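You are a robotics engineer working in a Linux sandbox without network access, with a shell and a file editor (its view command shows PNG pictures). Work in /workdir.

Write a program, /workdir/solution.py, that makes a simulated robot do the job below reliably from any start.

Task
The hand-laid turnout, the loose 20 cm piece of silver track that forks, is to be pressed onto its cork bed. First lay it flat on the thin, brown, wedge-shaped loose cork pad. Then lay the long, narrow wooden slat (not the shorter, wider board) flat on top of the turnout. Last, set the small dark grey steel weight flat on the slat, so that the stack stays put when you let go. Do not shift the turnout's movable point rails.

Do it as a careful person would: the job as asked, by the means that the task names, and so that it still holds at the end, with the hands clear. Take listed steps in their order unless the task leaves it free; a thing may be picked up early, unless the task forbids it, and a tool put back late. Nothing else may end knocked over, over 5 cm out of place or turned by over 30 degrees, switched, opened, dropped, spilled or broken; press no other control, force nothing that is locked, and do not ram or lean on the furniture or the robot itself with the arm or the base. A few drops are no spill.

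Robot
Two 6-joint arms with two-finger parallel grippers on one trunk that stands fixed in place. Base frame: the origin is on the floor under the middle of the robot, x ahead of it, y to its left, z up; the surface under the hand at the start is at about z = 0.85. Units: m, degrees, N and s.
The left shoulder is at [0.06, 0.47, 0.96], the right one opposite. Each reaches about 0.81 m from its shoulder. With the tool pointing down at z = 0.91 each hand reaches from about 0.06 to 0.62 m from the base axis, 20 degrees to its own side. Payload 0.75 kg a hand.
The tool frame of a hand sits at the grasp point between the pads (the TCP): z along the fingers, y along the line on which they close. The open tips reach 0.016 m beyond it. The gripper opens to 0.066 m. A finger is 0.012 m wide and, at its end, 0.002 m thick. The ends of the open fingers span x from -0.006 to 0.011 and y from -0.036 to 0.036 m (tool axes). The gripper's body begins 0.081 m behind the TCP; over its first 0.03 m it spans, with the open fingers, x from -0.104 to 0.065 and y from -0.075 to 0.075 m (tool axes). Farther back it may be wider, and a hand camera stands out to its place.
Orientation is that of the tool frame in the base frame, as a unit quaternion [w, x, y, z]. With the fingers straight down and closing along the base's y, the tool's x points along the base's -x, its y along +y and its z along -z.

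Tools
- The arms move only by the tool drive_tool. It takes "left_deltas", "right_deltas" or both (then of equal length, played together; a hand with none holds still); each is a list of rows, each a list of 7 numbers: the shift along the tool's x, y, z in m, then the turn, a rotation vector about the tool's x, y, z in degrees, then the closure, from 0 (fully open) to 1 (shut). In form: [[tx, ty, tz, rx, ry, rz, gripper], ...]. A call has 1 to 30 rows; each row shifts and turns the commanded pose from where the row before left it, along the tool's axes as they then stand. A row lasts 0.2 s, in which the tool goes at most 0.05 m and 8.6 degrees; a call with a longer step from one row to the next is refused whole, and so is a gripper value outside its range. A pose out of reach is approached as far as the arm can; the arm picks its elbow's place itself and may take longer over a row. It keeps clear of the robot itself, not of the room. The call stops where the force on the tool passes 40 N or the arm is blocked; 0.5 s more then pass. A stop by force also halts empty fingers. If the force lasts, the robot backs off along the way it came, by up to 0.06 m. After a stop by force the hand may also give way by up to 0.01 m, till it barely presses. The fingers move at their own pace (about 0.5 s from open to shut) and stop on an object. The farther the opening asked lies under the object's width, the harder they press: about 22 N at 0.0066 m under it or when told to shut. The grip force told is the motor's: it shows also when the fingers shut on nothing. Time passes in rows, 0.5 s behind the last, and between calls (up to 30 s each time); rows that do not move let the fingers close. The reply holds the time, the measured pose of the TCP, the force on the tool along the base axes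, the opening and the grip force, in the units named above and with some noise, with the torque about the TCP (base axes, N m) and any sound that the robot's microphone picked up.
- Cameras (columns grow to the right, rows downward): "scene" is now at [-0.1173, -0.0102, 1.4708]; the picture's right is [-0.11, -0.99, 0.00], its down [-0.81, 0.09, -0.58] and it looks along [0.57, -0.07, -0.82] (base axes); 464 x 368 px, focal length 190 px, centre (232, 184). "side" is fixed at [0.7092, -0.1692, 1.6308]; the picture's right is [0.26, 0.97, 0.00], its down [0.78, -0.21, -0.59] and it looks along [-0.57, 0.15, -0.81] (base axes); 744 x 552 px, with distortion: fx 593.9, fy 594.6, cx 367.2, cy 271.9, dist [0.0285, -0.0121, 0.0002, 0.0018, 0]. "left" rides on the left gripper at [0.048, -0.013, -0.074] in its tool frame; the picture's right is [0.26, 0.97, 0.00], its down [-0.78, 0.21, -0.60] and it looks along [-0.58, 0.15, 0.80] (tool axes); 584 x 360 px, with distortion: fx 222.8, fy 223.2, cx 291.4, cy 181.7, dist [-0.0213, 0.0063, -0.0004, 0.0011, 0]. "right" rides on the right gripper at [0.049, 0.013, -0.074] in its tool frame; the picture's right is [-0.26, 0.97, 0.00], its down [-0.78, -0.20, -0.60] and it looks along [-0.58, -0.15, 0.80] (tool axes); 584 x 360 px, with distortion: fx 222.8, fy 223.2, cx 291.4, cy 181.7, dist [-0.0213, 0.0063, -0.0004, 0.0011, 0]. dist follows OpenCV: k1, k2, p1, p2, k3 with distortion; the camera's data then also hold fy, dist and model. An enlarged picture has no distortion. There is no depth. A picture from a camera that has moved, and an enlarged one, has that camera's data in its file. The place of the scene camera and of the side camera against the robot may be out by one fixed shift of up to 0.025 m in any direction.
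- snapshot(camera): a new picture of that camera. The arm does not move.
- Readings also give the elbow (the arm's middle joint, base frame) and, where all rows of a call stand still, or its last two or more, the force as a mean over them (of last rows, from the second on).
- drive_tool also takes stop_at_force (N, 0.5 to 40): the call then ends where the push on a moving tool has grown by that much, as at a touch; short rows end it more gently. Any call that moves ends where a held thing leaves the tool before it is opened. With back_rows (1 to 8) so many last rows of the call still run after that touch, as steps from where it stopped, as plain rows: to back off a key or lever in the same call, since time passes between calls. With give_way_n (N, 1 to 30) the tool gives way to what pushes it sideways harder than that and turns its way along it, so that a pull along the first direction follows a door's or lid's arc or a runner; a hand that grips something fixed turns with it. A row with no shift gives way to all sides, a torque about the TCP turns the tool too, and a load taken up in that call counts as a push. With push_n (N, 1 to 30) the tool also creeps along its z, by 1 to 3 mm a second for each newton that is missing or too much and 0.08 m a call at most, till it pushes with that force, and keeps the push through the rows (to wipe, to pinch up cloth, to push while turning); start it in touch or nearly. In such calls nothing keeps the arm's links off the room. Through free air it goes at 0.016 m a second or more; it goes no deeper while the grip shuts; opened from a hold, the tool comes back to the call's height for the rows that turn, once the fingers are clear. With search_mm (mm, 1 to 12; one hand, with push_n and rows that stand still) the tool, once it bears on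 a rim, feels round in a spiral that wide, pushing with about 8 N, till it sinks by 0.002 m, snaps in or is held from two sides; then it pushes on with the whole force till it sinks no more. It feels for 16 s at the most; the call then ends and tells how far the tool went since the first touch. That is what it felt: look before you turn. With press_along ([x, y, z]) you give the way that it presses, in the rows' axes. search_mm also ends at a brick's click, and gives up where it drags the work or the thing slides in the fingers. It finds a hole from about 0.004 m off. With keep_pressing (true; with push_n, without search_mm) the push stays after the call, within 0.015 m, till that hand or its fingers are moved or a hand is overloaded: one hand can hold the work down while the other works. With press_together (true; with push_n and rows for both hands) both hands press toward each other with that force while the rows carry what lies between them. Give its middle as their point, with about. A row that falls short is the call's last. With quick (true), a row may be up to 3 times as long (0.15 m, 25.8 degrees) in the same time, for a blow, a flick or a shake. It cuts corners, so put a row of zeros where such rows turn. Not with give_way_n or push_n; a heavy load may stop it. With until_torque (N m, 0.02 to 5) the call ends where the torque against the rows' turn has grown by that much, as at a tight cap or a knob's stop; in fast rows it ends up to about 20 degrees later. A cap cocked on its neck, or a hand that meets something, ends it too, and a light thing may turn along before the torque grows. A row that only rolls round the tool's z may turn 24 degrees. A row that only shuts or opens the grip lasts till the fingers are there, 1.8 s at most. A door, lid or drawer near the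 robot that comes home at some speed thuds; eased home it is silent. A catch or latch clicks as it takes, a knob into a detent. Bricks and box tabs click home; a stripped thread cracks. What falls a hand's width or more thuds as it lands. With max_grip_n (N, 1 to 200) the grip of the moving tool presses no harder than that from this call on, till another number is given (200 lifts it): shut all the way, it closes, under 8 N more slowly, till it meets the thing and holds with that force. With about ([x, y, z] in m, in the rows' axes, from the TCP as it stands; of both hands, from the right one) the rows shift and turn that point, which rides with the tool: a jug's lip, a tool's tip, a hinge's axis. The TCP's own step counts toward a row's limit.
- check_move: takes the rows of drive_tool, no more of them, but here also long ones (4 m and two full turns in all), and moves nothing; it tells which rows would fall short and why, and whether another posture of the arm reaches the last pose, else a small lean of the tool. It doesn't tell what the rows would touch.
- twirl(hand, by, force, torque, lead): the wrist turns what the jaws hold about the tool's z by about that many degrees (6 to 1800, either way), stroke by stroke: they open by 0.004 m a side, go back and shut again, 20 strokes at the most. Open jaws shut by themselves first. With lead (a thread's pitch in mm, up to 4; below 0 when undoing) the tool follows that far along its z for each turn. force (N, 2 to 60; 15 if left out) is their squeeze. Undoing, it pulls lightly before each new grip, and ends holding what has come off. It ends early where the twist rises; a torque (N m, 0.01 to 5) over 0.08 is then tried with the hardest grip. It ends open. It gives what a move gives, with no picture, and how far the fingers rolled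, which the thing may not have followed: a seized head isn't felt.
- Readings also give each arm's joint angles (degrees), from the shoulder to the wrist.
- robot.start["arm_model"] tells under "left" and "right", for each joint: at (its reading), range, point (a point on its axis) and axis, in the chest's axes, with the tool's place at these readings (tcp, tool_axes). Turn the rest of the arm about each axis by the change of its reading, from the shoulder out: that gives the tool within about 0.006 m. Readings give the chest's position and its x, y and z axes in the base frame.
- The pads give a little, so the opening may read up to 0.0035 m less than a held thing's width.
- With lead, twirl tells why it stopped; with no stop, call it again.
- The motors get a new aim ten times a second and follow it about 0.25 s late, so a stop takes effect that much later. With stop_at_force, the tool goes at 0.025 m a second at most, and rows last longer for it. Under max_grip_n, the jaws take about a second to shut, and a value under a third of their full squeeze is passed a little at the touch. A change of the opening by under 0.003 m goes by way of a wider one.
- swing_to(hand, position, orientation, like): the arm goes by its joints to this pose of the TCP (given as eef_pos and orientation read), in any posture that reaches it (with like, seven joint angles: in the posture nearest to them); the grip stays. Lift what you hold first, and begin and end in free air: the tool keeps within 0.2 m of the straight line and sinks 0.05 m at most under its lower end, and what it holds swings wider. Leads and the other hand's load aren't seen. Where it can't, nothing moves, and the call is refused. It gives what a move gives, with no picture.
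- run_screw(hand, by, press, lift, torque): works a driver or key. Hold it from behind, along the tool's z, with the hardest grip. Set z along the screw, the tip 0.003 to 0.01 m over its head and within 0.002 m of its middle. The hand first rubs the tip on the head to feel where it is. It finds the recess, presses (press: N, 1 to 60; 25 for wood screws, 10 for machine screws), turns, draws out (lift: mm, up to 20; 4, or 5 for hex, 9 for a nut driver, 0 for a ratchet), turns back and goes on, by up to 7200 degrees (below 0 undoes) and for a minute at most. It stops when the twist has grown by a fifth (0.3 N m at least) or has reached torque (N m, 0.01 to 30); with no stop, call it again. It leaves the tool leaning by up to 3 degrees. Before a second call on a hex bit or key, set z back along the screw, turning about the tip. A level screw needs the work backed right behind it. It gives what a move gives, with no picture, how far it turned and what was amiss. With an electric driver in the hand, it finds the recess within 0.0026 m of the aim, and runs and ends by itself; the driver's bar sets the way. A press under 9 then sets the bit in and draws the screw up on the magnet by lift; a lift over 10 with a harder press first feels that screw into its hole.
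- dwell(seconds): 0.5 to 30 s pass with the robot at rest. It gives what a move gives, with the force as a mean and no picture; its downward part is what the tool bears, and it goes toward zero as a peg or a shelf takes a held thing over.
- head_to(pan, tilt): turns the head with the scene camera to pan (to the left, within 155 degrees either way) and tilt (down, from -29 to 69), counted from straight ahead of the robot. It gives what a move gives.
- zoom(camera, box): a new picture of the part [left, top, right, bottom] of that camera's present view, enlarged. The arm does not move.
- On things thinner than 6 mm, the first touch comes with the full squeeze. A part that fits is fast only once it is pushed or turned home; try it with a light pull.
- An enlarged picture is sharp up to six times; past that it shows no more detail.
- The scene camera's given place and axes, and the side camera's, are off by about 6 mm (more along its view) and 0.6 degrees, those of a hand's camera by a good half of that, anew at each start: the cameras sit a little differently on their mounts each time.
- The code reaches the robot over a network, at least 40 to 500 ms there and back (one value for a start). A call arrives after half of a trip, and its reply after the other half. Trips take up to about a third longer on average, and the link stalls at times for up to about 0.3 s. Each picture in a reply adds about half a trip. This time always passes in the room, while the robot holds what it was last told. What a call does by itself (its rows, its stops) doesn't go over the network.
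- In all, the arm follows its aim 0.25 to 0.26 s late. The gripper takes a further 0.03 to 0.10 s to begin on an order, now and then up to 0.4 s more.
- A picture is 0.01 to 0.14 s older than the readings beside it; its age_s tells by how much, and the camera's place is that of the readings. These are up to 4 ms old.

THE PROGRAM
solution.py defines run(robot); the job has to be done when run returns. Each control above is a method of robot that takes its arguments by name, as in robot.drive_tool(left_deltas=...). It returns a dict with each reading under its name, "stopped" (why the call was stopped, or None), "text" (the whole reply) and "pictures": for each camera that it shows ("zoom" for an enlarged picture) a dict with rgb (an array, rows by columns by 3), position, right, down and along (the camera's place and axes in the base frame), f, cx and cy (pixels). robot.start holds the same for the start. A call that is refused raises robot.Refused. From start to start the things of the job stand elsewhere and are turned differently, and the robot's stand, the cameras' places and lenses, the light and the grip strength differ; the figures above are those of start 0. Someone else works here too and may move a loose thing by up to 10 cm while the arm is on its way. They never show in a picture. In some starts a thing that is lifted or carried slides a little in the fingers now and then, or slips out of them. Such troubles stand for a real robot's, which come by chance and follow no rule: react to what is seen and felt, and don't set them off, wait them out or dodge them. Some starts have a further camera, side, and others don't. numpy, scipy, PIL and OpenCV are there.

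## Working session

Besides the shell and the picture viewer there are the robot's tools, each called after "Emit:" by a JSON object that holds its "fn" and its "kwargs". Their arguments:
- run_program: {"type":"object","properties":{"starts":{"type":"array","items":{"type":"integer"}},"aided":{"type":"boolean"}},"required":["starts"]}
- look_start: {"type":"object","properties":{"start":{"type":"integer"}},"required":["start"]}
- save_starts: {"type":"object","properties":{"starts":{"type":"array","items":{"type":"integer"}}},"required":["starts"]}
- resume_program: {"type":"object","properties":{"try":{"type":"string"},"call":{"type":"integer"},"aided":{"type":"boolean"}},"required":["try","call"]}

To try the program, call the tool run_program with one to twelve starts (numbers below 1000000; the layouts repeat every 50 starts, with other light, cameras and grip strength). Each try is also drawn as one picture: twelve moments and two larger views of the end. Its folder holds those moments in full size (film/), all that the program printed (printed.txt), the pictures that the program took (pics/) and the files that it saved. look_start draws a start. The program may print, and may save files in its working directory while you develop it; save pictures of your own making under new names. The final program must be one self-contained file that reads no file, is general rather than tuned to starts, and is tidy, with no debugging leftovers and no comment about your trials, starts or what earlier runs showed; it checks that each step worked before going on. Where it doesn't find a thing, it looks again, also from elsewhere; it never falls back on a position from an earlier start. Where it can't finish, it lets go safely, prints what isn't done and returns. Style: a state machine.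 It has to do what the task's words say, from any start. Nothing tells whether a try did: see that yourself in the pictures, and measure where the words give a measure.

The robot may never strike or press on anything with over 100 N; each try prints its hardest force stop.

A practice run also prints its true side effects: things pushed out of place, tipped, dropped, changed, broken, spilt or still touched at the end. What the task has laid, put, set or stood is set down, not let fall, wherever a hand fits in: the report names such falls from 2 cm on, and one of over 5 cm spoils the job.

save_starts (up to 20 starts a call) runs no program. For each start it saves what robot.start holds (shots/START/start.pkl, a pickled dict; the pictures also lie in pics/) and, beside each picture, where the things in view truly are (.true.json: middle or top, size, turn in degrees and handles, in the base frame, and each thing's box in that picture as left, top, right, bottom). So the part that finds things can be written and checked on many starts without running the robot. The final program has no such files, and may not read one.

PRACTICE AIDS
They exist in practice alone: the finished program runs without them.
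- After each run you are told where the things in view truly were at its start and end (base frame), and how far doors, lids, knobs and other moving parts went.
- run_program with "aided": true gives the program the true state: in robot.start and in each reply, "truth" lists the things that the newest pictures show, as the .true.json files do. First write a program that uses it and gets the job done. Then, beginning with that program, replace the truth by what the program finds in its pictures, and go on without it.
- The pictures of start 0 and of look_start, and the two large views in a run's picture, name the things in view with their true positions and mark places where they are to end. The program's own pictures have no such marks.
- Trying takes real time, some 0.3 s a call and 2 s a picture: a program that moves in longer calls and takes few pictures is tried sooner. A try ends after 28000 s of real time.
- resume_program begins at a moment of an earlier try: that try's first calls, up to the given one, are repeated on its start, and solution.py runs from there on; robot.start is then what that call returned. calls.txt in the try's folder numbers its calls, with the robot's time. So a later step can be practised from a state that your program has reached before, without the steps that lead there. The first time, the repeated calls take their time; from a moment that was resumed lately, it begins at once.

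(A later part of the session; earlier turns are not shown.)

Emit:
{"fn": "run_program", "kwargs": {"starts": [1200,1205,1209,1211,1214,1218,1222,1225,1232,1234,1246,1248]}}

```text
start 1200: the program ran to its end; ended at 232 s after 161 calls; force stops 0; side effects: none; picture: runs/059_start1200/film.png
truly, at the start (base frame, m): hand-laid turnout middle [0.309, -0.06, 0.851], turned -90.0 degrees; cork turnout pad middle [0.403, -0.261, 0.851], turned -115.0 degrees; wooden slat middle [0.411, 0.111, 0.852], turned -118.0 degrees; steel gluing weight middle [0.227, 0.066, 0.86], turned -136.0 degrees; point blades middle [0.276, -0.052, 0.852], turned to 0.0 degrees (shut 0.0, open 1.0); sanding block middle [0.485, 0.275, 0.865], turned -86.0 degrees; glue spreader middle [0.56, 0.08, 0.852], turned -90.0 degrees; scrap of sandpaper middle [0.57, 0.026, 0.852]; basswood tie board middle [0.472, -0.38, 0.851], turned -90.0 degrees; track cleaning block middle [0.565, 0.28, 0.859], turned -82.0 degrees; needle file middle [0.579, -0.089, 0.851], turned -55.0 degrees; dried glue flake middle [0.576, -0.116, 0.85], turned -90.0 degrees; art brush middle [0.34, -0.535, 0.855], turned -2.0 degrees; nippers handle middle [0.674, 0.12, 0.857], turned to -0.0 degrees (shut 0.0, open 56.0); spool of solder middle [0.548, 0.38, 0.866], turned -90.0 degrees
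truly, at the end (base frame, m): hand-laid turnout middle [0.392, -0.261, 0.854], turned 162.0 degrees; cork turnout pad middle [0.403, -0.261, 0.851], turned -115.0 degrees; wooden slat middle [0.4, -0.261, 0.858], turned -111.0 degrees; steel gluing weight middle [0.398, -0.263, 0.87], turned -111.0 degrees; art brush middle [0.34, -0.535, 0.855], turned -2.0 degrees; point blades middle [0.41, -0.232, 0.855], turned to 0.1 degrees (shut 0.0, open 1.0); tie stain jar lid middle [0.34, -0.61, 0.895], turned -90.0 degrees; basswood tie board middle [0.472, -0.38, 0.851], turned -90.0 degrees; sanding block middle [0.485, 0.275, 0.865], turned -86.0 degrees; pencil middle [0.465, 0.5, 0.854], turned -87.0 degrees; tie stain jar middle [0.34, -0.61, 0.874], turned -90.0 degrees; throw bar middle [0.43, -0.183, 0.854], slid to 0.0001 (shut 0.0, open 0.002); offcut of ties middle [0.515, 0.46, 0.851], turned -75.0 degrees; spool of solder middle [0.548, 0.38, 0.866], turned -90.0 degrees; offcut of ties middle [0.53, 0.495, 0.851], turned -35.0 degrees; teaspoon middle [0.24, -0.65, 0.857], turned -85.0 degrees
truly, parts that move: point blades turns from 0 (shut) to 1 (open) degrees: 0 at the start, 0 to 0.1 on the way, 0.1 at the end; nippers handle turns from 0 (shut) to 56 (open) degrees: -0 at the start, -0 to -0 on the way, -0 at the end; throw bar slides from 0 (shut) to 2 (open) mm: 0 at the start, 0 to 0.1 on the way, 0.1 at the end
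transport: right arm: stopped in row 11 (right hand): the held thing left the tool; the commanded pose is now the measured one
Done: turnout on the cork pad, slat on the turnout, weight on the slat.

start 1205: the program ran to its end; ended at 213 s after 147 calls; force stops 0; side effects: none; picture: runs/059_start1205/film.png
truly, at the start (base frame, m): hand-laid turnout middle [0.359, -0.06, 0.851], turned -90.0 degrees; cork turnout pad middle [0.365, -0.191, 0.851], turned -11.0 degrees; wooden slat middle [0.395, 0.201, 0.852], turned 123.0 degrees; steel gluing weight middle [0.288, 0.06, 0.86], turned 3.0 degrees; point blades middle [0.326, -0.052, 0.852], turned to 0.0 degrees (shut 0.0, open 1.0); throw bar middle [0.273, -0.049, 0.851], slid to 0.0 (shut 0.0, open 0.002); sanding block middle [0.535, 0.275, 0.865], turned -86.0 degrees; glue spreader middle [0.61, 0.08, 0.852], turned -90.0 degrees; scrap of sandpaper middle [0.62, 0.026, 0.852]; track cleaning block middle [0.615, 0.28, 0.859], turned -82.0 degrees; basswood tie board middle [0.522, -0.38, 0.851], turned -90.0 degrees; needle file middle [0.629, -0.089, 0.851], turned -55.0 degrees; spool of solder middle [0.598, 0.38, 0.866], turned -90.0 degrees; nippers handle middle [0.724, 0.12, 0.857], turned to -0.0 degrees (shut 0.0, open 56.0); art brush middle [0.39, -0.535, 0.855], turned -2.0 degrees
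truly, at the end (base frame, m): hand-laid turnout middle [0.366, -0.202, 0.854], turned -94.0 degrees; cork turnout pad middle [0.365, -0.191, 0.851], turned -11.0 degrees; wooden slat middle [0.364, -0.195, 0.858], turned -7.0 degrees; steel gluing weight middle [0.363, -0.196, 0.87], turned -7.0 degrees; throw bar middle [0.282, -0.184, 0.854], slid to 0.0001 (shut 0.0, open 0.002); point blades middle [0.334, -0.192, 0.855], turned to 0.1 degrees (shut 0.0, open 1.0); art brush middle [0.39, -0.535, 0.855], turned -2.0 degrees; tie stain jar lid middle [0.39, -0.61, 0.895], turned -90.0 degrees; tie stain jar middle [0.39, -0.61, 0.874], turned -90.0 degrees; basswood tie board middle [0.522, -0.38, 0.851], turned -90.0 degrees; sanding block middle [0.535, 0.275, 0.865], turned -86.0 degrees; pencil middle [0.515, 0.5, 0.854], turned -87.0 degrees; teaspoon middle [0.29, -0.65, 0.857], turned -85.0 degrees; spool of solder middle [0.598, 0.38, 0.866], turned -90.0 degrees; tumbler middle [0.49, -0.65, 0.896], turned -90.0 degrees; track cleaning block middle [0.615, 0.28, 0.859], turned -82.0 degrees
truly, parts that move: point blades turns from 0 (shut) to 1 (open) degrees: 0 at the start, 0 to 0.1 on the way, 0.1 at the end; throw bar slides from 0 (shut) to 2 (open) mm: 0 at the start, 0 to 0.1 on the way, 0.1 at the end; nippers handle turns from 0 (shut) to 56 (open) degrees: -0 at the start, -0 to -0 on the way, -0 at the end
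Done: turnout on the cork pad, slat on the turnout, weight on the slat.

start 1209: the program ran to its end; ended at 264 s after 179 calls; force stops 0; side effects: none; picture: runs/059_start1209/film.png
truly, at the start (base frame, m): hand-laid turnout middle [0.359, -0.06, 0.851], turned -90.0 degrees; cork turnout pad middle [0.437, -0.16, 0.851], turned 76.0 degrees; wooden slat middle [0.427, 0.237, 0.852], turned -102.0 degrees; steel gluing weight middle [0.3, 0.151, 0.86], turned 91.0 degrees; point blades middle [0.326, -0.052, 0.852], turned to 0.0 degrees (shut 0.0, open 1.0); sanding block middle [0.535, 0.275, 0.865], turned -86.0 degrees; needle file middle [0.629, -0.088, 0.851], turned -55.0 degrees; scrap of sandpaper middle [0.62, 0.026, 0.852]; basswood tie board middle [0.522, -0.38, 0.851], turned -90.0 degrees; glue spreader middle [0.61, 0.08, 0.852], turned -90.0 degrees; track cleaning block middle [0.615, 0.28, 0.859], turned -82.0 degrees; white styrene chip middle [0.712, -0.053, 0.851], turned -90.0 degrees; spool of solder middle [0.598, 0.38, 0.866], turned -90.0 degrees; black plastic chip middle [0.727, -0.098, 0.851], turned -90.0 degrees; yellow foam shim middle [0.721, -0.041, 0.851], turned -90.0 degrees; bent tie offcut middle [0.739, -0.078, 0.851], turned -90.0 degrees
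truly, at the end (base frame, m): hand-laid turnout middle [0.449, -0.154, 0.854], turned -7.0 degrees; cork turnout pad middle [0.437, -0.16, 0.851], turned 76.0 degrees; wooden slat middle [0.44, -0.153, 0.858], turned -101.0 degrees; steel gluing weight middle [0.439, -0.154, 0.87], turned 79.0 degrees; art brush middle [0.39, -0.535, 0.855], turned -2.0 degrees; tie stain jar lid middle [0.39, -0.61, 0.895], turned -90.0 degrees; point blades middle [0.437, -0.186, 0.855], turned to 0.0 degrees (shut 0.0, open 1.0); tie stain jar middle [0.39, -0.61, 0.874], turned -90.0 degrees; basswood tie board middle [0.522, -0.38, 0.851], turned -90.0 degrees; sanding block middle [0.535, 0.275, 0.865], turned -86.0 degrees; pencil middle [0.515, 0.5, 0.854], turned -87.0 degrees; teaspoon middle [0.29, -0.65, 0.857], turned -85.0 degrees; spool of solder middle [0.598, 0.38, 0.866], turned -90.0 degrees; tumbler middle [0.49, -0.65, 0.896], turned -90.0 degrees; paper cup middle [0.39, -0.74, 0.906], turned -90.0 degrees; track cleaning block middle [0.615, 0.28, 0.859], turned -82.0 degrees
truly, parts that move: point blades turns from 0 (shut) to 1 (open) degrees: 0 at the start, 0 to 0 on the way, 0 at the end; throw bar slides from 0 (shut) to 2 (open) mm: 0 at the start, 0 to 0 on the way, 0 at the end; nippers handle turns from 0 (shut) to 56 (open) degrees: -0 at the start, -0 to -0 on the way, -0 at the end
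Done: turnout on the cork pad, slat on the turnout, weight on the slat.

start 1211: the program ran to its end; ended at 379 s after 246 calls; force stops 0; side effects: none; picture: runs/059_start1211/film.png
truly, at the start (base frame, m): hand-laid turnout middle [0.309, -0.01, 0.851], turned -90.0 degrees; cork turnout pad middle [0.295, -0.114, 0.851], turned 2.0 degrees; wooden slat middle [0.417, 0.205, 0.852], turned 168.0 degrees; steel gluing weight middle [0.265, 0.197, 0.86], turned -25.0 degrees; point blades middle [0.276, -0.002, 0.852], turned to 0.0 degrees (shut 0.0, open 1.0); throw bar middle [0.223, 0.001, 0.851], slid to 0.0 (shut 0.0, open 0.002); needle file middle [0.579, -0.039, 0.851], turned -55.0 degrees; basswood tie board middle [0.472, -0.33, 0.851], turned -90.0 degrees; scrap of sandpaper middle [0.57, 0.076, 0.852]; tie stub middle [0.535, 0.124, 0.851], turned -40.0 degrees; sanding block middle [0.485, 0.325, 0.865], turned -86.0 degrees; glue spreader middle [0.56, 0.13, 0.852], turned -90.0 degrees; white styrene chip middle [0.662, -0.003, 0.851], turned -90.0 degrees; black plastic chip middle [0.677, -0.048, 0.851], turned -90.0 degrees; yellow foam shim middle [0.671, 0.009, 0.851], turned -90.0 degrees; track cleaning block middle [0.565, 0.33, 0.859], turned -82.0 degrees
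truly, at the end (base frame, m): hand-laid turnout middle [0.293, -0.131, 0.854], turned -84.0 degrees; cork turnout pad middle [0.29, -0.12, 0.851], turned -2.0 degrees; wooden slat middle [0.29, -0.124, 0.858], turned -177.0 degrees; steel gluing weight middle [0.289, -0.125, 0.87], turned 3.0 degrees; art brush middle [0.34, -0.485, 0.855], turned -2.0 degrees; tie stain jar lid middle [0.34, -0.56, 0.895], turned -90.0 degrees; tie stain jar middle [0.34, -0.56, 0.874], turned -90.0 degrees; basswood tie board middle [0.472, -0.33, 0.851], turned -90.0 degrees; sanding block middle [0.485, 0.325, 0.865], turned -86.0 degrees; point blades middle [0.259, -0.126, 0.855], turned to 0.0 degrees (shut 0.0, open 1.0); throw bar middle [0.206, -0.128, 0.854], slid to 0.0001 (shut 0.0, open 0.002); teaspoon middle [0.24, -0.6, 0.857], turned -85.0 degrees; tumbler middle [0.44, -0.6, 0.896], turned -90.0 degrees; pencil middle [0.465, 0.55, 0.854], turned -87.0 degrees; paper cup middle [0.34, -0.69, 0.906], turned -90.0 degrees; spool of solder middle [0.548, 0.43, 0.866], turned -90.0 degrees
truly, parts that move: point blades turns from 0 (shut) to 1 (open) degrees: 0 at the start, 0 to 0 on the way, 0 at the end; throw bar slides from 0 (shut) to 2 (open) mm: 0 at the start, 0 to 0.1 on the way, 0.1 at the end; nippers handle turns from 0 (shut) to 56 (open) degrees: -0 at the start, -0 to -0 on the way, -0 at the end
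approach: the turnout is not where it was
transport: right arm: stopped in row 8 (right hand): the held thing left the tool; the commanded pose is now the measured one
Done: turnout on the cork pad, slat on the turnout, weight on the slat.

start 1214: the program ran to its end; ended at 229 s after 165 calls; force stops 0; side effects: none; picture: runs/059_start1214/film.png
truly, at the start (base frame, m): hand-laid turnout middle [0.309, -0.01, 0.851], turned -90.0 degrees; cork turnout pad middle [0.346, -0.197, 0.851], turned 81.0 degrees; wooden slat middle [0.399, 0.184, 0.852], turned 26.0 degrees; steel gluing weight middle [0.24, 0.153, 0.86], turned 171.0 degrees; point blades middle [0.276, -0.002, 0.852], turned to 0.0 degrees (shut 0.0, open 1.0); throw bar middle [0.223, 0.002, 0.851], slid to 0.0 (shut 0.0, open 0.002); tie stub middle [0.535, 0.124, 0.851], turned -40.0 degrees; glue spreader middle [0.56, 0.13, 0.852], turned -90.0 degrees; sanding block middle [0.485, 0.325, 0.865], turned -86.0 degrees; scrap of sandpaper middle [0.57, 0.076, 0.852]; needle file middle [0.579, -0.038, 0.851], turned -55.0 degrees; track cleaning block middle [0.565, 0.33, 0.859], turned -82.0 degrees; dried glue flake middle [0.576, -0.066, 0.85], turned -90.0 degrees; basswood tie board middle [0.472, -0.33, 0.851], turned -90.0 degrees; nippers handle middle [0.674, 0.17, 0.857], turned to -0.0 degrees (shut 0.0, open 56.0); yellow foam shim middle [0.671, 0.009, 0.851], turned -90.0 degrees
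truly, at the end (base frame, m): hand-laid turnout middle [0.359, -0.197, 0.854], turned -4.0 degrees; cork turnout pad middle [0.346, -0.197, 0.851], turned 81.0 degrees; wooden slat middle [0.353, -0.197, 0.858], turned -97.0 degrees; steel gluing weight middle [0.352, -0.197, 0.87], turned 83.0 degrees; throw bar middle [0.341, -0.282, 0.854], slid to 0.0 (shut 0.0, open 0.002); tie stain jar lid middle [0.34, -0.56, 0.895], turned -90.0 degrees; art brush middle [0.34, -0.485, 0.855], turned -2.0 degrees; point blades middle [0.349, -0.23, 0.855], turned to 0.0 degrees (shut 0.0, open 1.0); tie stain jar middle [0.34, -0.56, 0.874], turned -90.0 degrees; basswood tie board middle [0.472, -0.33, 0.851], turned -90.0 degrees; sanding block middle [0.485, 0.325, 0.865], turned -86.0 degrees; teaspoon middle [0.24, -0.6, 0.857], turned -85.0 degrees; tumbler middle [0.44, -0.6, 0.896], turned -90.0 degrees; pencil middle [0.465, 0.55, 0.854], turned -87.0 degrees; spool of solder middle [0.548, 0.43, 0.866], turned -90.0 degrees; paper cup middle [0.34, -0.69, 0.906], turned -90.0 degrees
truly, parts that move: point blades turns from 0 (shut) to 1 (open) degrees: 0 at the start, 0 to 0 on the way, 0 at the end; throw bar slides from 0 (shut) to 2 (open) mm: 0 at the start, 0 to 0 on the way, 0 at the end; nippers handle turns from 0 (shut) to 56 (open) degrees: -0 at the start, -0 to -0 on the way, -0 at the end
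Done: turnout on the cork pad, slat on the turnout, weight on the slat.

start 1218: the program ran to its end; ended at 278 s after 177 calls; force stops 0; side effects: none; picture: runs/059_start1218/film.png
truly, at the start (base frame, m): hand-laid turnout middle [0.359, -0.06, 0.851], turned -90.0 degrees; cork turnout pad middle [0.433, -0.214, 0.851], turned 35.0 degrees; wooden slat middle [0.445, 0.177, 0.852], turned 91.0 degrees; steel gluing weight middle [0.343, 0.097, 0.86], turned 141.0 degrees; point blades middle [0.326, -0.052, 0.852], turned to 0.0 degrees (shut 0.0, open 1.0); throw bar middle [0.273, -0.048, 0.851], slid to 0.0 (shut 0.0, open 0.002); sanding block middle [0.535, 0.275, 0.865], turned -86.0 degrees; tie stub middle [0.585, 0.074, 0.851], turned -40.0 degrees; glue spreader middle [0.61, 0.08, 0.852], turned -90.0 degrees; needle file middle [0.629, -0.088, 0.851], turned -55.0 degrees; scrap of sandpaper middle [0.62, 0.026, 0.852]; track cleaning block middle [0.615, 0.28, 0.859], turned -82.0 degrees; basswood tie board middle [0.522, -0.38, 0.851], turned -90.0 degrees; spool of solder middle [0.598, 0.38, 0.866], turned -90.0 degrees; white styrene chip middle [0.712, -0.053, 0.851], turned -90.0 degrees; nippers handle middle [0.724, 0.12, 0.857], turned to -0.0 degrees (shut 0.0, open 56.0)
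truly, at the end (base frame, m): hand-laid turnout middle [0.442, -0.221, 0.854], turned -49.0 degrees; cork turnout pad middle [0.433, -0.214, 0.851], turned 35.0 degrees; wooden slat middle [0.435, -0.218, 0.858], turned 39.0 degrees; steel gluing weight middle [0.435, -0.22, 0.87], turned 38.0 degrees; point blades middle [0.411, -0.237, 0.855], turned to -0.0 degrees (shut 0.0, open 1.0); art brush middle [0.39, -0.535, 0.855], turned -2.0 degrees; tie stain jar lid middle [0.39, -0.61, 0.895], turned -90.0 degrees; basswood tie board middle [0.522, -0.38, 0.851], turned -90.0 degrees; tie stain jar middle [0.39, -0.61, 0.874], turned -90.0 degrees; sanding block middle [0.535, 0.275, 0.865], turned -86.0 degrees; pencil middle [0.515, 0.5, 0.854], turned -87.0 degrees; teaspoon middle [0.29, -0.65, 0.857], turned -85.0 degrees; spool of solder middle [0.598, 0.38, 0.866], turned -90.0 degrees; tumbler middle [0.49, -0.65, 0.896], turned -90.0 degrees; track cleaning block middle [0.615, 0.28, 0.859], turned -82.0 degrees
truly, parts that move: point blades turns from 0 (shut) to 1 (open) degrees: 0 at the start, 0 to 0 on the way, -0 at the end; throw bar slides from 0 (shut) to 2 (open) mm: 0 at the start, 0 to 0 on the way, 0 at the end; nippers handle turns from 0 (shut) to 56 (open) degrees: -0 at the start, -0 to -0 on the way, -0 at the end
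Done: turnout on the cork pad, slat on the turnout, weight on the slat.

start 1222: the program ran to its end; ended at 166 s after 109 calls; force stops 0; side effects: none; picture: runs/059_start1222/film.png
truly, at the start (base frame, m): hand-laid turnout middle [0.309, 0.04, 0.851], turned -90.0 degrees; cork turnout pad middle [0.27, -0.063, 0.851], turned -134.0 degrees; wooden slat middle [0.352, 0.28, 0.852], turned 81.0 degrees; steel gluing weight middle [0.386, 0.107, 0.86], turned -16.0 degrees; point blades middle [0.276, 0.048, 0.852], turned to 0.0 degrees (shut 0.0, open 1.0); throw bar middle [0.223, 0.051, 0.851], slid to 0.0 (shut 0.0, open 0.002); sanding block middle [0.485, 0.375, 0.865], turned -86.0 degrees; glue spreader middle [0.56, 0.18, 0.852], turned -90.0 degrees; scrap of sandpaper middle [0.57, 0.126, 0.852]; track cleaning block middle [0.565, 0.38, 0.859], turned -82.0 degrees; needle file middle [0.579, 0.011, 0.851], turned -55.0 degrees; basswood tie board middle [0.472, -0.28, 0.851], turned -90.0 degrees; spool of solder middle [0.548, 0.48, 0.866], turned -90.0 degrees; nippers handle middle [0.674, 0.22, 0.857], turned to -0.0 degrees (shut 0.0, open 56.0); yellow foam shim middle [0.671, 0.059, 0.851], turned -90.0 degrees; strip of plastic ties middle [0.733, 0.204, 0.851], turned -87.0 degrees
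truly, at the end (base frame, m): hand-laid turnout middle [0.256, -0.061, 0.854], turned 143.0 degrees; cork turnout pad middle [0.27, -0.062, 0.851], turned -134.0 degrees; wooden slat middle [0.262, -0.066, 0.858], turned 49.0 degrees; steel gluing weight middle [0.264, -0.064, 0.87], turned -131.0 degrees; tie stain jar lid middle [0.34, -0.51, 0.895], turned -90.0 degrees; art brush middle [0.34, -0.435, 0.855], turned -2.0 degrees; tie stain jar middle [0.34, -0.51, 0.874], turned -90.0 degrees; teaspoon middle [0.24, -0.55, 0.857], turned -85.0 degrees; sanding block middle [0.485, 0.375, 0.865], turned -86.0 degrees; tumbler middle [0.44, -0.55, 0.896], turned -90.0 degrees; basswood tie board middle [0.472, -0.28, 0.851], turned -90.0 degrees; paper cup middle [0.34, -0.64, 0.906], turned -90.0 degrees; sponge middle [0.54, -0.48, 0.866]; track cleaning block middle [0.565, 0.38, 0.859], turned -82.0 degrees; spool of solder middle [0.548, 0.48, 0.866], turned -90.0 degrees; pencil middle [0.465, 0.6, 0.854], turned -87.0 degrees
truly, parts that move: point blades turns from 0 (shut) to 1 (open) degrees: 0 at the start, 0 to 0 on the way, 0 at the end; throw bar slides from 0 (shut) to 2 (open) mm: 0 at the start, 0 to 0 on the way, 0 at the end; nippers handle turns from 0 (shut) to 56 (open) degrees: -0 at the start, -0 to -0 on the way, -0 at the end
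Done: turnout on the cork pad, slat on the turnout, weight on the slat.

start 1225: the program ran to its end; ended at 226 s after 151 calls; force stops 0; side effects: none; picture: runs/059_start1225/film.png
truly, at the start (base frame, m): hand-laid turnout middle [0.359, -0.06, 0.851], turned -90.0 degrees; cork turnout pad middle [0.444, -0.234, 0.851], turned 135.0 degrees; wooden slat middle [0.375, 0.107, 0.852], turned 1.0 degrees; steel gluing weight middle [0.347, -0.001, 0.86], turned -73.0 degrees; point blades middle [0.326, -0.052, 0.852], turned to 0.0 degrees (shut 0.0, open 1.0); throw bar middle [0.273, -0.049, 0.851], slid to 0.0 (shut 0.0, open 0.002); basswood tie board middle [0.522, -0.38, 0.851], turned -90.0 degrees; needle file middle [0.629, -0.089, 0.851], turned -55.0 degrees; sanding block middle [0.535, 0.275, 0.865], turned -86.0 degrees; glue spreader middle [0.61, 0.08, 0.852], turned -90.0 degrees; scrap of sandpaper middle [0.62, 0.026, 0.852]; art brush middle [0.39, -0.535, 0.855], turned -2.0 degrees; track cleaning block middle [0.615, 0.28, 0.859], turned -82.0 degrees; black plastic chip middle [0.727, -0.098, 0.851], turned -90.0 degrees; yellow foam shim middle [0.721, -0.041, 0.851], turned -90.0 degrees
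truly, at the end (base frame, m): hand-laid turnout middle [0.443, -0.22, 0.854], turned 52.0 degrees; cork turnout pad middle [0.444, -0.234, 0.851], turned 135.0 degrees; wooden slat middle [0.439, -0.224, 0.858], turned 139.0 degrees; steel gluing weight middle [0.438, -0.224, 0.87], turned 139.0 degrees; art brush middle [0.39, -0.535, 0.855], turned -2.0 degrees; tie stain jar lid middle [0.39, -0.61, 0.895], turned -90.0 degrees; point blades middle [0.464, -0.246, 0.855], turned to 0.0 degrees (shut 0.0, open 1.0); throw bar middle [0.503, -0.281, 0.854], slid to 0.0 (shut 0.0, open 0.002); tie stain jar middle [0.39, -0.61, 0.874], turned -90.0 degrees; basswood tie board middle [0.522, -0.38, 0.851], turned -90.0 degrees; sanding block middle [0.535, 0.275, 0.865], turned -86.0 degrees; pencil middle [0.515, 0.5, 0.854], turned -87.0 degrees; teaspoon middle [0.29, -0.65, 0.857], turned -85.0 degrees; spool of solder middle [0.598, 0.38, 0.866], turned -90.0 degrees; tumbler middle [0.49, -0.65, 0.896], turned -90.0 degrees; paper cup middle [0.39, -0.74, 0.906], turned -90.0 degrees
truly, parts that move: point blades turns from 0 (shut) to 1 (open) degrees: 0 at the start, 0 to 0 on the way, 0 at the end; throw bar slides from 0 (shut) to 2 (open) mm: 0 at the start, 0 to 0 on the way, 0 at the end; nippers handle turns from 0 (shut) to 56 (open) degrees: -0 at the start, -0 to -0 on the way, -0 at the end
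Done: turnout on the cork pad, slat on the turnout, weight on the slat.

start 1232: the program ran to its end; ended at 289 s after 170 calls; force stops 0; side effects: none; picture: runs/059_start1232/film.png
truly, at the start (base frame, m): hand-laid turnout middle [0.359, -0.01, 0.851], turned -90.0 degrees; cork turnout pad middle [0.345, -0.182, 0.851], turned 106.0 degrees; wooden slat middle [0.391, 0.189, 0.852], turned 180.0 degrees; steel gluing weight middle [0.414, 0.102, 0.86], turned -12.0 degrees; point blades middle [0.326, -0.002, 0.852], turned to 0.0 degrees (shut 0.0, open 1.0); throw bar middle [0.273, 0.002, 0.851], slid to 0.0 (shut 0.0, open 0.002); basswood tie board middle [0.522, -0.33, 0.851], turned -90.0 degrees; sanding block middle [0.535, 0.325, 0.865], turned -86.0 degrees; needle file middle [0.629, -0.038, 0.851], turned -55.0 degrees; glue spreader middle [0.61, 0.13, 0.852], turned -90.0 degrees; scrap of sandpaper middle [0.62, 0.076, 0.852]; art brush middle [0.39, -0.485, 0.855], turned -2.0 degrees; track cleaning block middle [0.615, 0.33, 0.859], turned -82.0 degrees; white styrene chip middle [0.712, -0.003, 0.851], turned -90.0 degrees; black plastic chip middle [0.727, -0.048, 0.851], turned -90.0 degrees
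truly, at the end (base frame, m): hand-laid turnout middle [0.356, -0.178, 0.854], turned 22.0 degrees; cork turnout pad middle [0.345, -0.182, 0.851], turned 106.0 degrees; wooden slat middle [0.35, -0.179, 0.858], turned 109.0 degrees; steel gluing weight middle [0.35, -0.181, 0.87], turned -70.0 degrees; point blades middle [0.361, -0.212, 0.855], turned to 0.0 degrees (shut 0.0, open 1.0); tie stain jar lid middle [0.39, -0.56, 0.895], turned -90.0 degrees; art brush middle [0.39, -0.485, 0.855], turned -2.0 degrees; tie stain jar middle [0.39, -0.56, 0.874], turned -90.0 degrees; teaspoon middle [0.29, -0.6, 0.857], turned -85.0 degrees; basswood tie board middle [0.522, -0.33, 0.851], turned -90.0 degrees; sanding block middle [0.535, 0.325, 0.865], turned -86.0 degrees; tumbler middle [0.49, -0.6, 0.896], turned -90.0 degrees; paper cup middle [0.39, -0.69, 0.906], turned -90.0 degrees; pencil middle [0.515, 0.55, 0.854], turned -87.0 degrees; spool of solder middle [0.598, 0.43, 0.866], turned -90.0 degrees; track cleaning block middle [0.615, 0.33, 0.859], turned -82.0 degrees
truly, parts that move: point blades turns from 0 (shut) to 1 (open) degrees: 0 at the start, 0 to 0 on the way, 0 at the end; throw bar slides from 0 (shut) to 2 (open) mm: 0 at the start, 0 to 0 on the way, 0 at the end; nippers handle turns from 0 (shut) to 56 (open) degrees: -0 at the start, -0 to -0 on the way, -0 at the end
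Done: turnout on the cork pad, slat on the turnout, weight on the slat.

start 1234: the program ran to its end; ended at 264 s after 181 calls; force stops 0; side effects: none; picture: runs/059_start1234/film.png
truly, at the start (base frame, m): hand-laid turnout middle [0.359, -0.01, 0.851], turned -90.0 degrees; cork turnout pad middle [0.437, -0.171, 0.851], turned -148.0 degrees; wooden slat middle [0.408, 0.171, 0.852], turned 87.0 degrees; steel gluing weight middle [0.342, 0.202, 0.86], turned 166.0 degrees; point blades middle [0.326, -0.002, 0.852], turned to 0.0 degrees (shut 0.0, open 1.0); throw bar middle [0.273, 0.001, 0.851], slid to 0.0 (shut 0.0, open 0.002); basswood tie board middle [0.522, -0.33, 0.851], turned -90.0 degrees; needle file middle [0.629, -0.039, 0.851], turned -55.0 degrees; scrap of sandpaper middle [0.62, 0.076, 0.852]; tie stub middle [0.585, 0.124, 0.851], turned -40.0 degrees; sanding block middle [0.535, 0.325, 0.865], turned -86.0 degrees; glue spreader middle [0.61, 0.13, 0.852], turned -90.0 degrees; art brush middle [0.39, -0.485, 0.855], turned -2.0 degrees; black plastic chip middle [0.727, -0.048, 0.851], turned -90.0 degrees; yellow foam shim middle [0.721, 0.009, 0.851], turned -90.0 degrees
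truly, at the end (base frame, m): hand-laid turnout middle [0.428, -0.164, 0.854], turned 128.0 degrees; cork turnout pad middle [0.437, -0.17, 0.851], turned -148.0 degrees; wooden slat middle [0.434, -0.169, 0.858], turned 35.0 degrees; steel gluing weight middle [0.433, -0.171, 0.87], turned 35.0 degrees; tie stain jar lid middle [0.39, -0.56, 0.895], turned -90.0 degrees; art brush middle [0.39, -0.485, 0.855], turned -2.0 degrees; tie stain jar middle [0.39, -0.56, 0.874], turned -90.0 degrees; teaspoon middle [0.29, -0.6, 0.857], turned -85.0 degrees; basswood tie board middle [0.522, -0.33, 0.851], turned -90.0 degrees; sanding block middle [0.535, 0.325, 0.865], turned -86.0 degrees; point blades middle [0.459, -0.15, 0.855], turned to 0.0 degrees (shut 0.0, open 1.0); tumbler middle [0.49, -0.6, 0.896], turned -90.0 degrees; paper cup middle [0.39, -0.69, 0.906], turned -90.0 degrees; pencil middle [0.515, 0.55, 0.854], turned -87.0 degrees; spool of solder middle [0.598, 0.43, 0.866], turned -90.0 degrees; track cleaning block middle [0.615, 0.33, 0.859], turned -82.0 degrees
truly, parts that move: point blades turns from 0 (shut) to 1 (open) degrees: 0 at the start, 0 to 0 on the way, 0 at the end; throw bar slides from 0 (shut) to 2 (open) mm: 0 at the start, 0 to 0 on the way, 0 at the end; nippers handle turns from 0 (shut) to 56 (open) degrees: -0 at the start, -0 to -0 on the way, -0 at the end
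Done: turnout on the cork pad, slat on the turnout, weight on the slat.

start 1246: the program ran to its end; ended at 372 s after 221 calls; force stops 0; side effects: none; picture: runs/059_start1246/film.png
truly, at the start (base frame, m): hand-laid turnout middle [0.409, -0.01, 0.851], turned -90.0 degrees; cork turnout pad middle [0.488, -0.095, 0.851], turned 151.0 degrees; wooden slat middle [0.589, 0.053, 0.852], turned 86.0 degrees; steel gluing weight middle [0.447, 0.111, 0.86], turned 25.0 degrees; throw bar middle [0.323, 0.001, 0.851], slid to 0.0 (shut 0.0, open 0.002); point blades middle [0.376, -0.002, 0.852], turned to 0.0 degrees (shut 0.0, open 1.0); basswood tie board middle [0.572, -0.33, 0.851], turned -90.0 degrees; art brush middle [0.44, -0.485, 0.855], turned -2.0 degrees; dried glue flake middle [0.676, -0.066, 0.85], turned -90.0 degrees; needle file middle [0.679, -0.039, 0.851], turned -55.0 degrees; sanding block middle [0.585, 0.325, 0.865], turned -86.0 degrees
truly, at the end (base frame, m): hand-laid turnout middle [0.49, -0.088, 0.854], turned 67.0 degrees; cork turnout pad middle [0.487, -0.098, 0.851], turned 151.0 degrees; wooden slat middle [0.491, -0.092, 0.858], turned -25.0 degrees; steel gluing weight middle [0.491, -0.094, 0.87], turned -25.0 degrees; tie stain jar lid middle [0.44, -0.56, 0.895], turned -90.0 degrees; art brush middle [0.44, -0.485, 0.855], turned -2.0 degrees; tie stain jar middle [0.44, -0.56, 0.874], turned -90.0 degrees; teaspoon middle [0.34, -0.6, 0.857], turned -85.0 degrees; basswood tie board middle [0.572, -0.33, 0.851], turned -90.0 degrees; sanding block middle [0.585, 0.325, 0.865], turned -86.0 degrees; paper cup middle [0.44, -0.69, 0.906], turned -90.0 degrees; tumbler middle [0.54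, -0.6, 0.896], turned -90.0 degrees; pencil middle [0.565, 0.55, 0.854], turned -87.0 degrees; point blades middle [0.518, -0.108, 0.855], turned to 0.0 degrees (shut 0.0, open 1.0)
truly, parts that move: throw bar slides from 0 (shut) to 2 (open) mm: 0 at the start, 0 to 0 on the way, 0 at the end; point blades turns from 0 (shut) to 1 (open) degrees: 0 at the start, 0 to 0 on the way, 0 at the end; nippers handle turns from 0 (shut) to 56 (open) degrees: -0 at the start, -0 to -0 on the way, -0 at the end
Done: turnout on the cork pad, slat on the turnout, weight on the slat.

start 1248: the program ran to its end; ended at 352 s after 184 calls; force stops 0; side effects: none; picture: runs/059_start1248/film.png
truly, at the start (base frame, m): hand-laid turnout middle [0.359, -0.01, 0.851], turned -90.0 degrees; cork turnout pad middle [0.344, -0.184, 0.851], turned -80.0 degrees; wooden slat middle [0.399, 0.198, 0.852], turned 17.0 degrees; steel gluing weight middle [0.398, 0.062, 0.86], turned 106.0 degrees; point blades middle [0.326, -0.002, 0.852], turned to 0.0 degrees (shut 0.0, open 1.0); throw bar middle [0.273, 0.001, 0.851], slid to 0.0 (shut 0.0, open 0.002); tie stub middle [0.585, 0.124, 0.851], turned -40.0 degrees; sanding block middle [0.535, 0.325, 0.865], turned -86.0 degrees; glue spreader middle [0.61, 0.13, 0.852], turned -90.0 degrees; basswood tie board middle [0.522, -0.33, 0.851], turned -90.0 degrees; scrap of sandpaper middle [0.62, 0.076, 0.852]; dried glue flake middle [0.626, -0.066, 0.85], turned -90.0 degrees; needle file middle [0.629, -0.039, 0.851], turned -55.0 degrees; track cleaning block middle [0.615, 0.33, 0.859], turned -82.0 degrees; art brush middle [0.39, -0.485, 0.855], turned -2.0 degrees; nippers handle middle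 [0.724, 0.17, 0.857], turned to -0.0 degrees (shut 0.0, open 56.0)
truly, at the end (base frame, m): hand-laid turnout middle [0.332, -0.185, 0.854], turned -164.0 degrees; cork turnout pad middle [0.343, -0.184, 0.851], turned -80.0 degrees; wooden slat middle [0.34, -0.183, 0.858], turned -77.0 degrees; steel gluing weight middle [0.337, -0.183, 0.87], turned 103.0 degrees; tie stain jar lid middle [0.39, -0.56, 0.895], turned -90.0 degrees; art brush middle [0.39, -0.485, 0.855], turned -2.0 degrees; tie stain jar middle [0.39, -0.56, 0.874], turned -90.0 degrees; point blades middle [0.331, -0.151, 0.855], turned to 0.0 degrees (shut 0.0, open 1.0); teaspoon middle [0.29, -0.6, 0.857], turned -85.0 degrees; basswood tie board middle [0.522, -0.33, 0.851], turned -90.0 degrees; sanding block middle [0.535, 0.325, 0.865], turned -86.0 degrees; throw bar middle [0.32, -0.1, 0.854], slid to 0.0 (shut 0.0, open 0.002); tumbler middle [0.49, -0.6, 0.896], turned -90.0 degrees; pencil middle [0.515, 0.55, 0.854], turned -87.0 degrees; paper cup middle [0.39, -0.69, 0.906], turned -90.0 degrees; spool of solder middle [0.598, 0.43, 0.866], turned -90.0 degrees
truly, parts that move: point blades turns from 0 (shut) to 1 (open) degrees: 0 at the start, 0 to 0 on the way, 0 at the end; throw bar slides from 0 (shut) to 2 (open) mm: 0 at the start, 0 to 0 on the way, 0 at the end; nippers handle turns from 0 (shut) to 56 (open) degrees: -0 at the start, -0 to -0 on the way, -0 at the end
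approach: the turnout is not where it was
Done: turnout on the cork pad, slat on the turnout, weight on the slat.
```

```bash
cd /workdir && cmp solution.py final_v15.py && echo same && wc solution.py && ls runs | tail -14 && ls runs/059_start1211
```

```text
same
 1509  9426 79092 solution.py
058_start1131
058_start1137
059_start1200
059_start1205
059_start1209
059_start1211
059_start1214
059_start1218
059_start1222
059_start1225
059_start1232
059_start1234
059_start1246
059_start1248
calls.txt
film
film.png
pics
printed.txt
solution.py
```

View /workdir/runs/059_start1211/film.png

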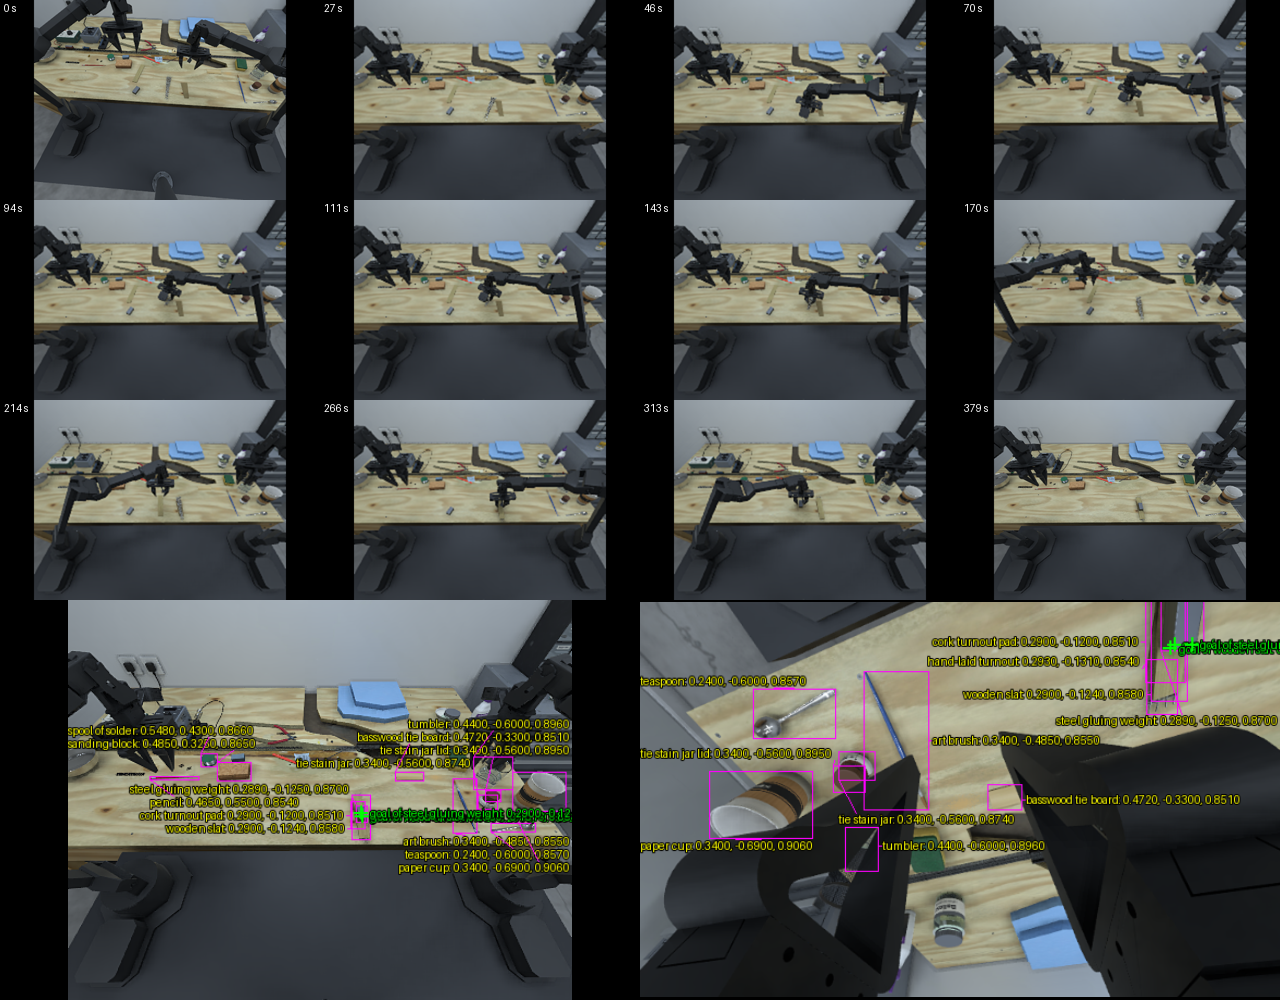

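```bash
cd /workdir && for s in 1200 1205 1211; do echo == $s; cat runs/059_start$s/printed.txt; wc -l runs/059_start$s/calls.txt; done
```

```text
== 1200
transport: right arm: stopped in row 11 (right hand): the held thing left the tool; the commanded pose is now the measured one
Done: turnout on the cork pad, slat on the turnout, weight on the slat.
161 runs/059_start1200/calls.txt
== 1205
Done: turnout on the cork pad, slat on the turnout, weight on the slat.
147 runs/059_start1205/calls.txt
== 1211
approach: the turnout is not where it was
transport: right arm: stopped in row 8 (right hand): the held thing left the tool; the commanded pose is now the measured one
Done: turnout on the cork pad, slat on the turnout, weight on the slat.
246 runs/059_start1211/calls.txt
```

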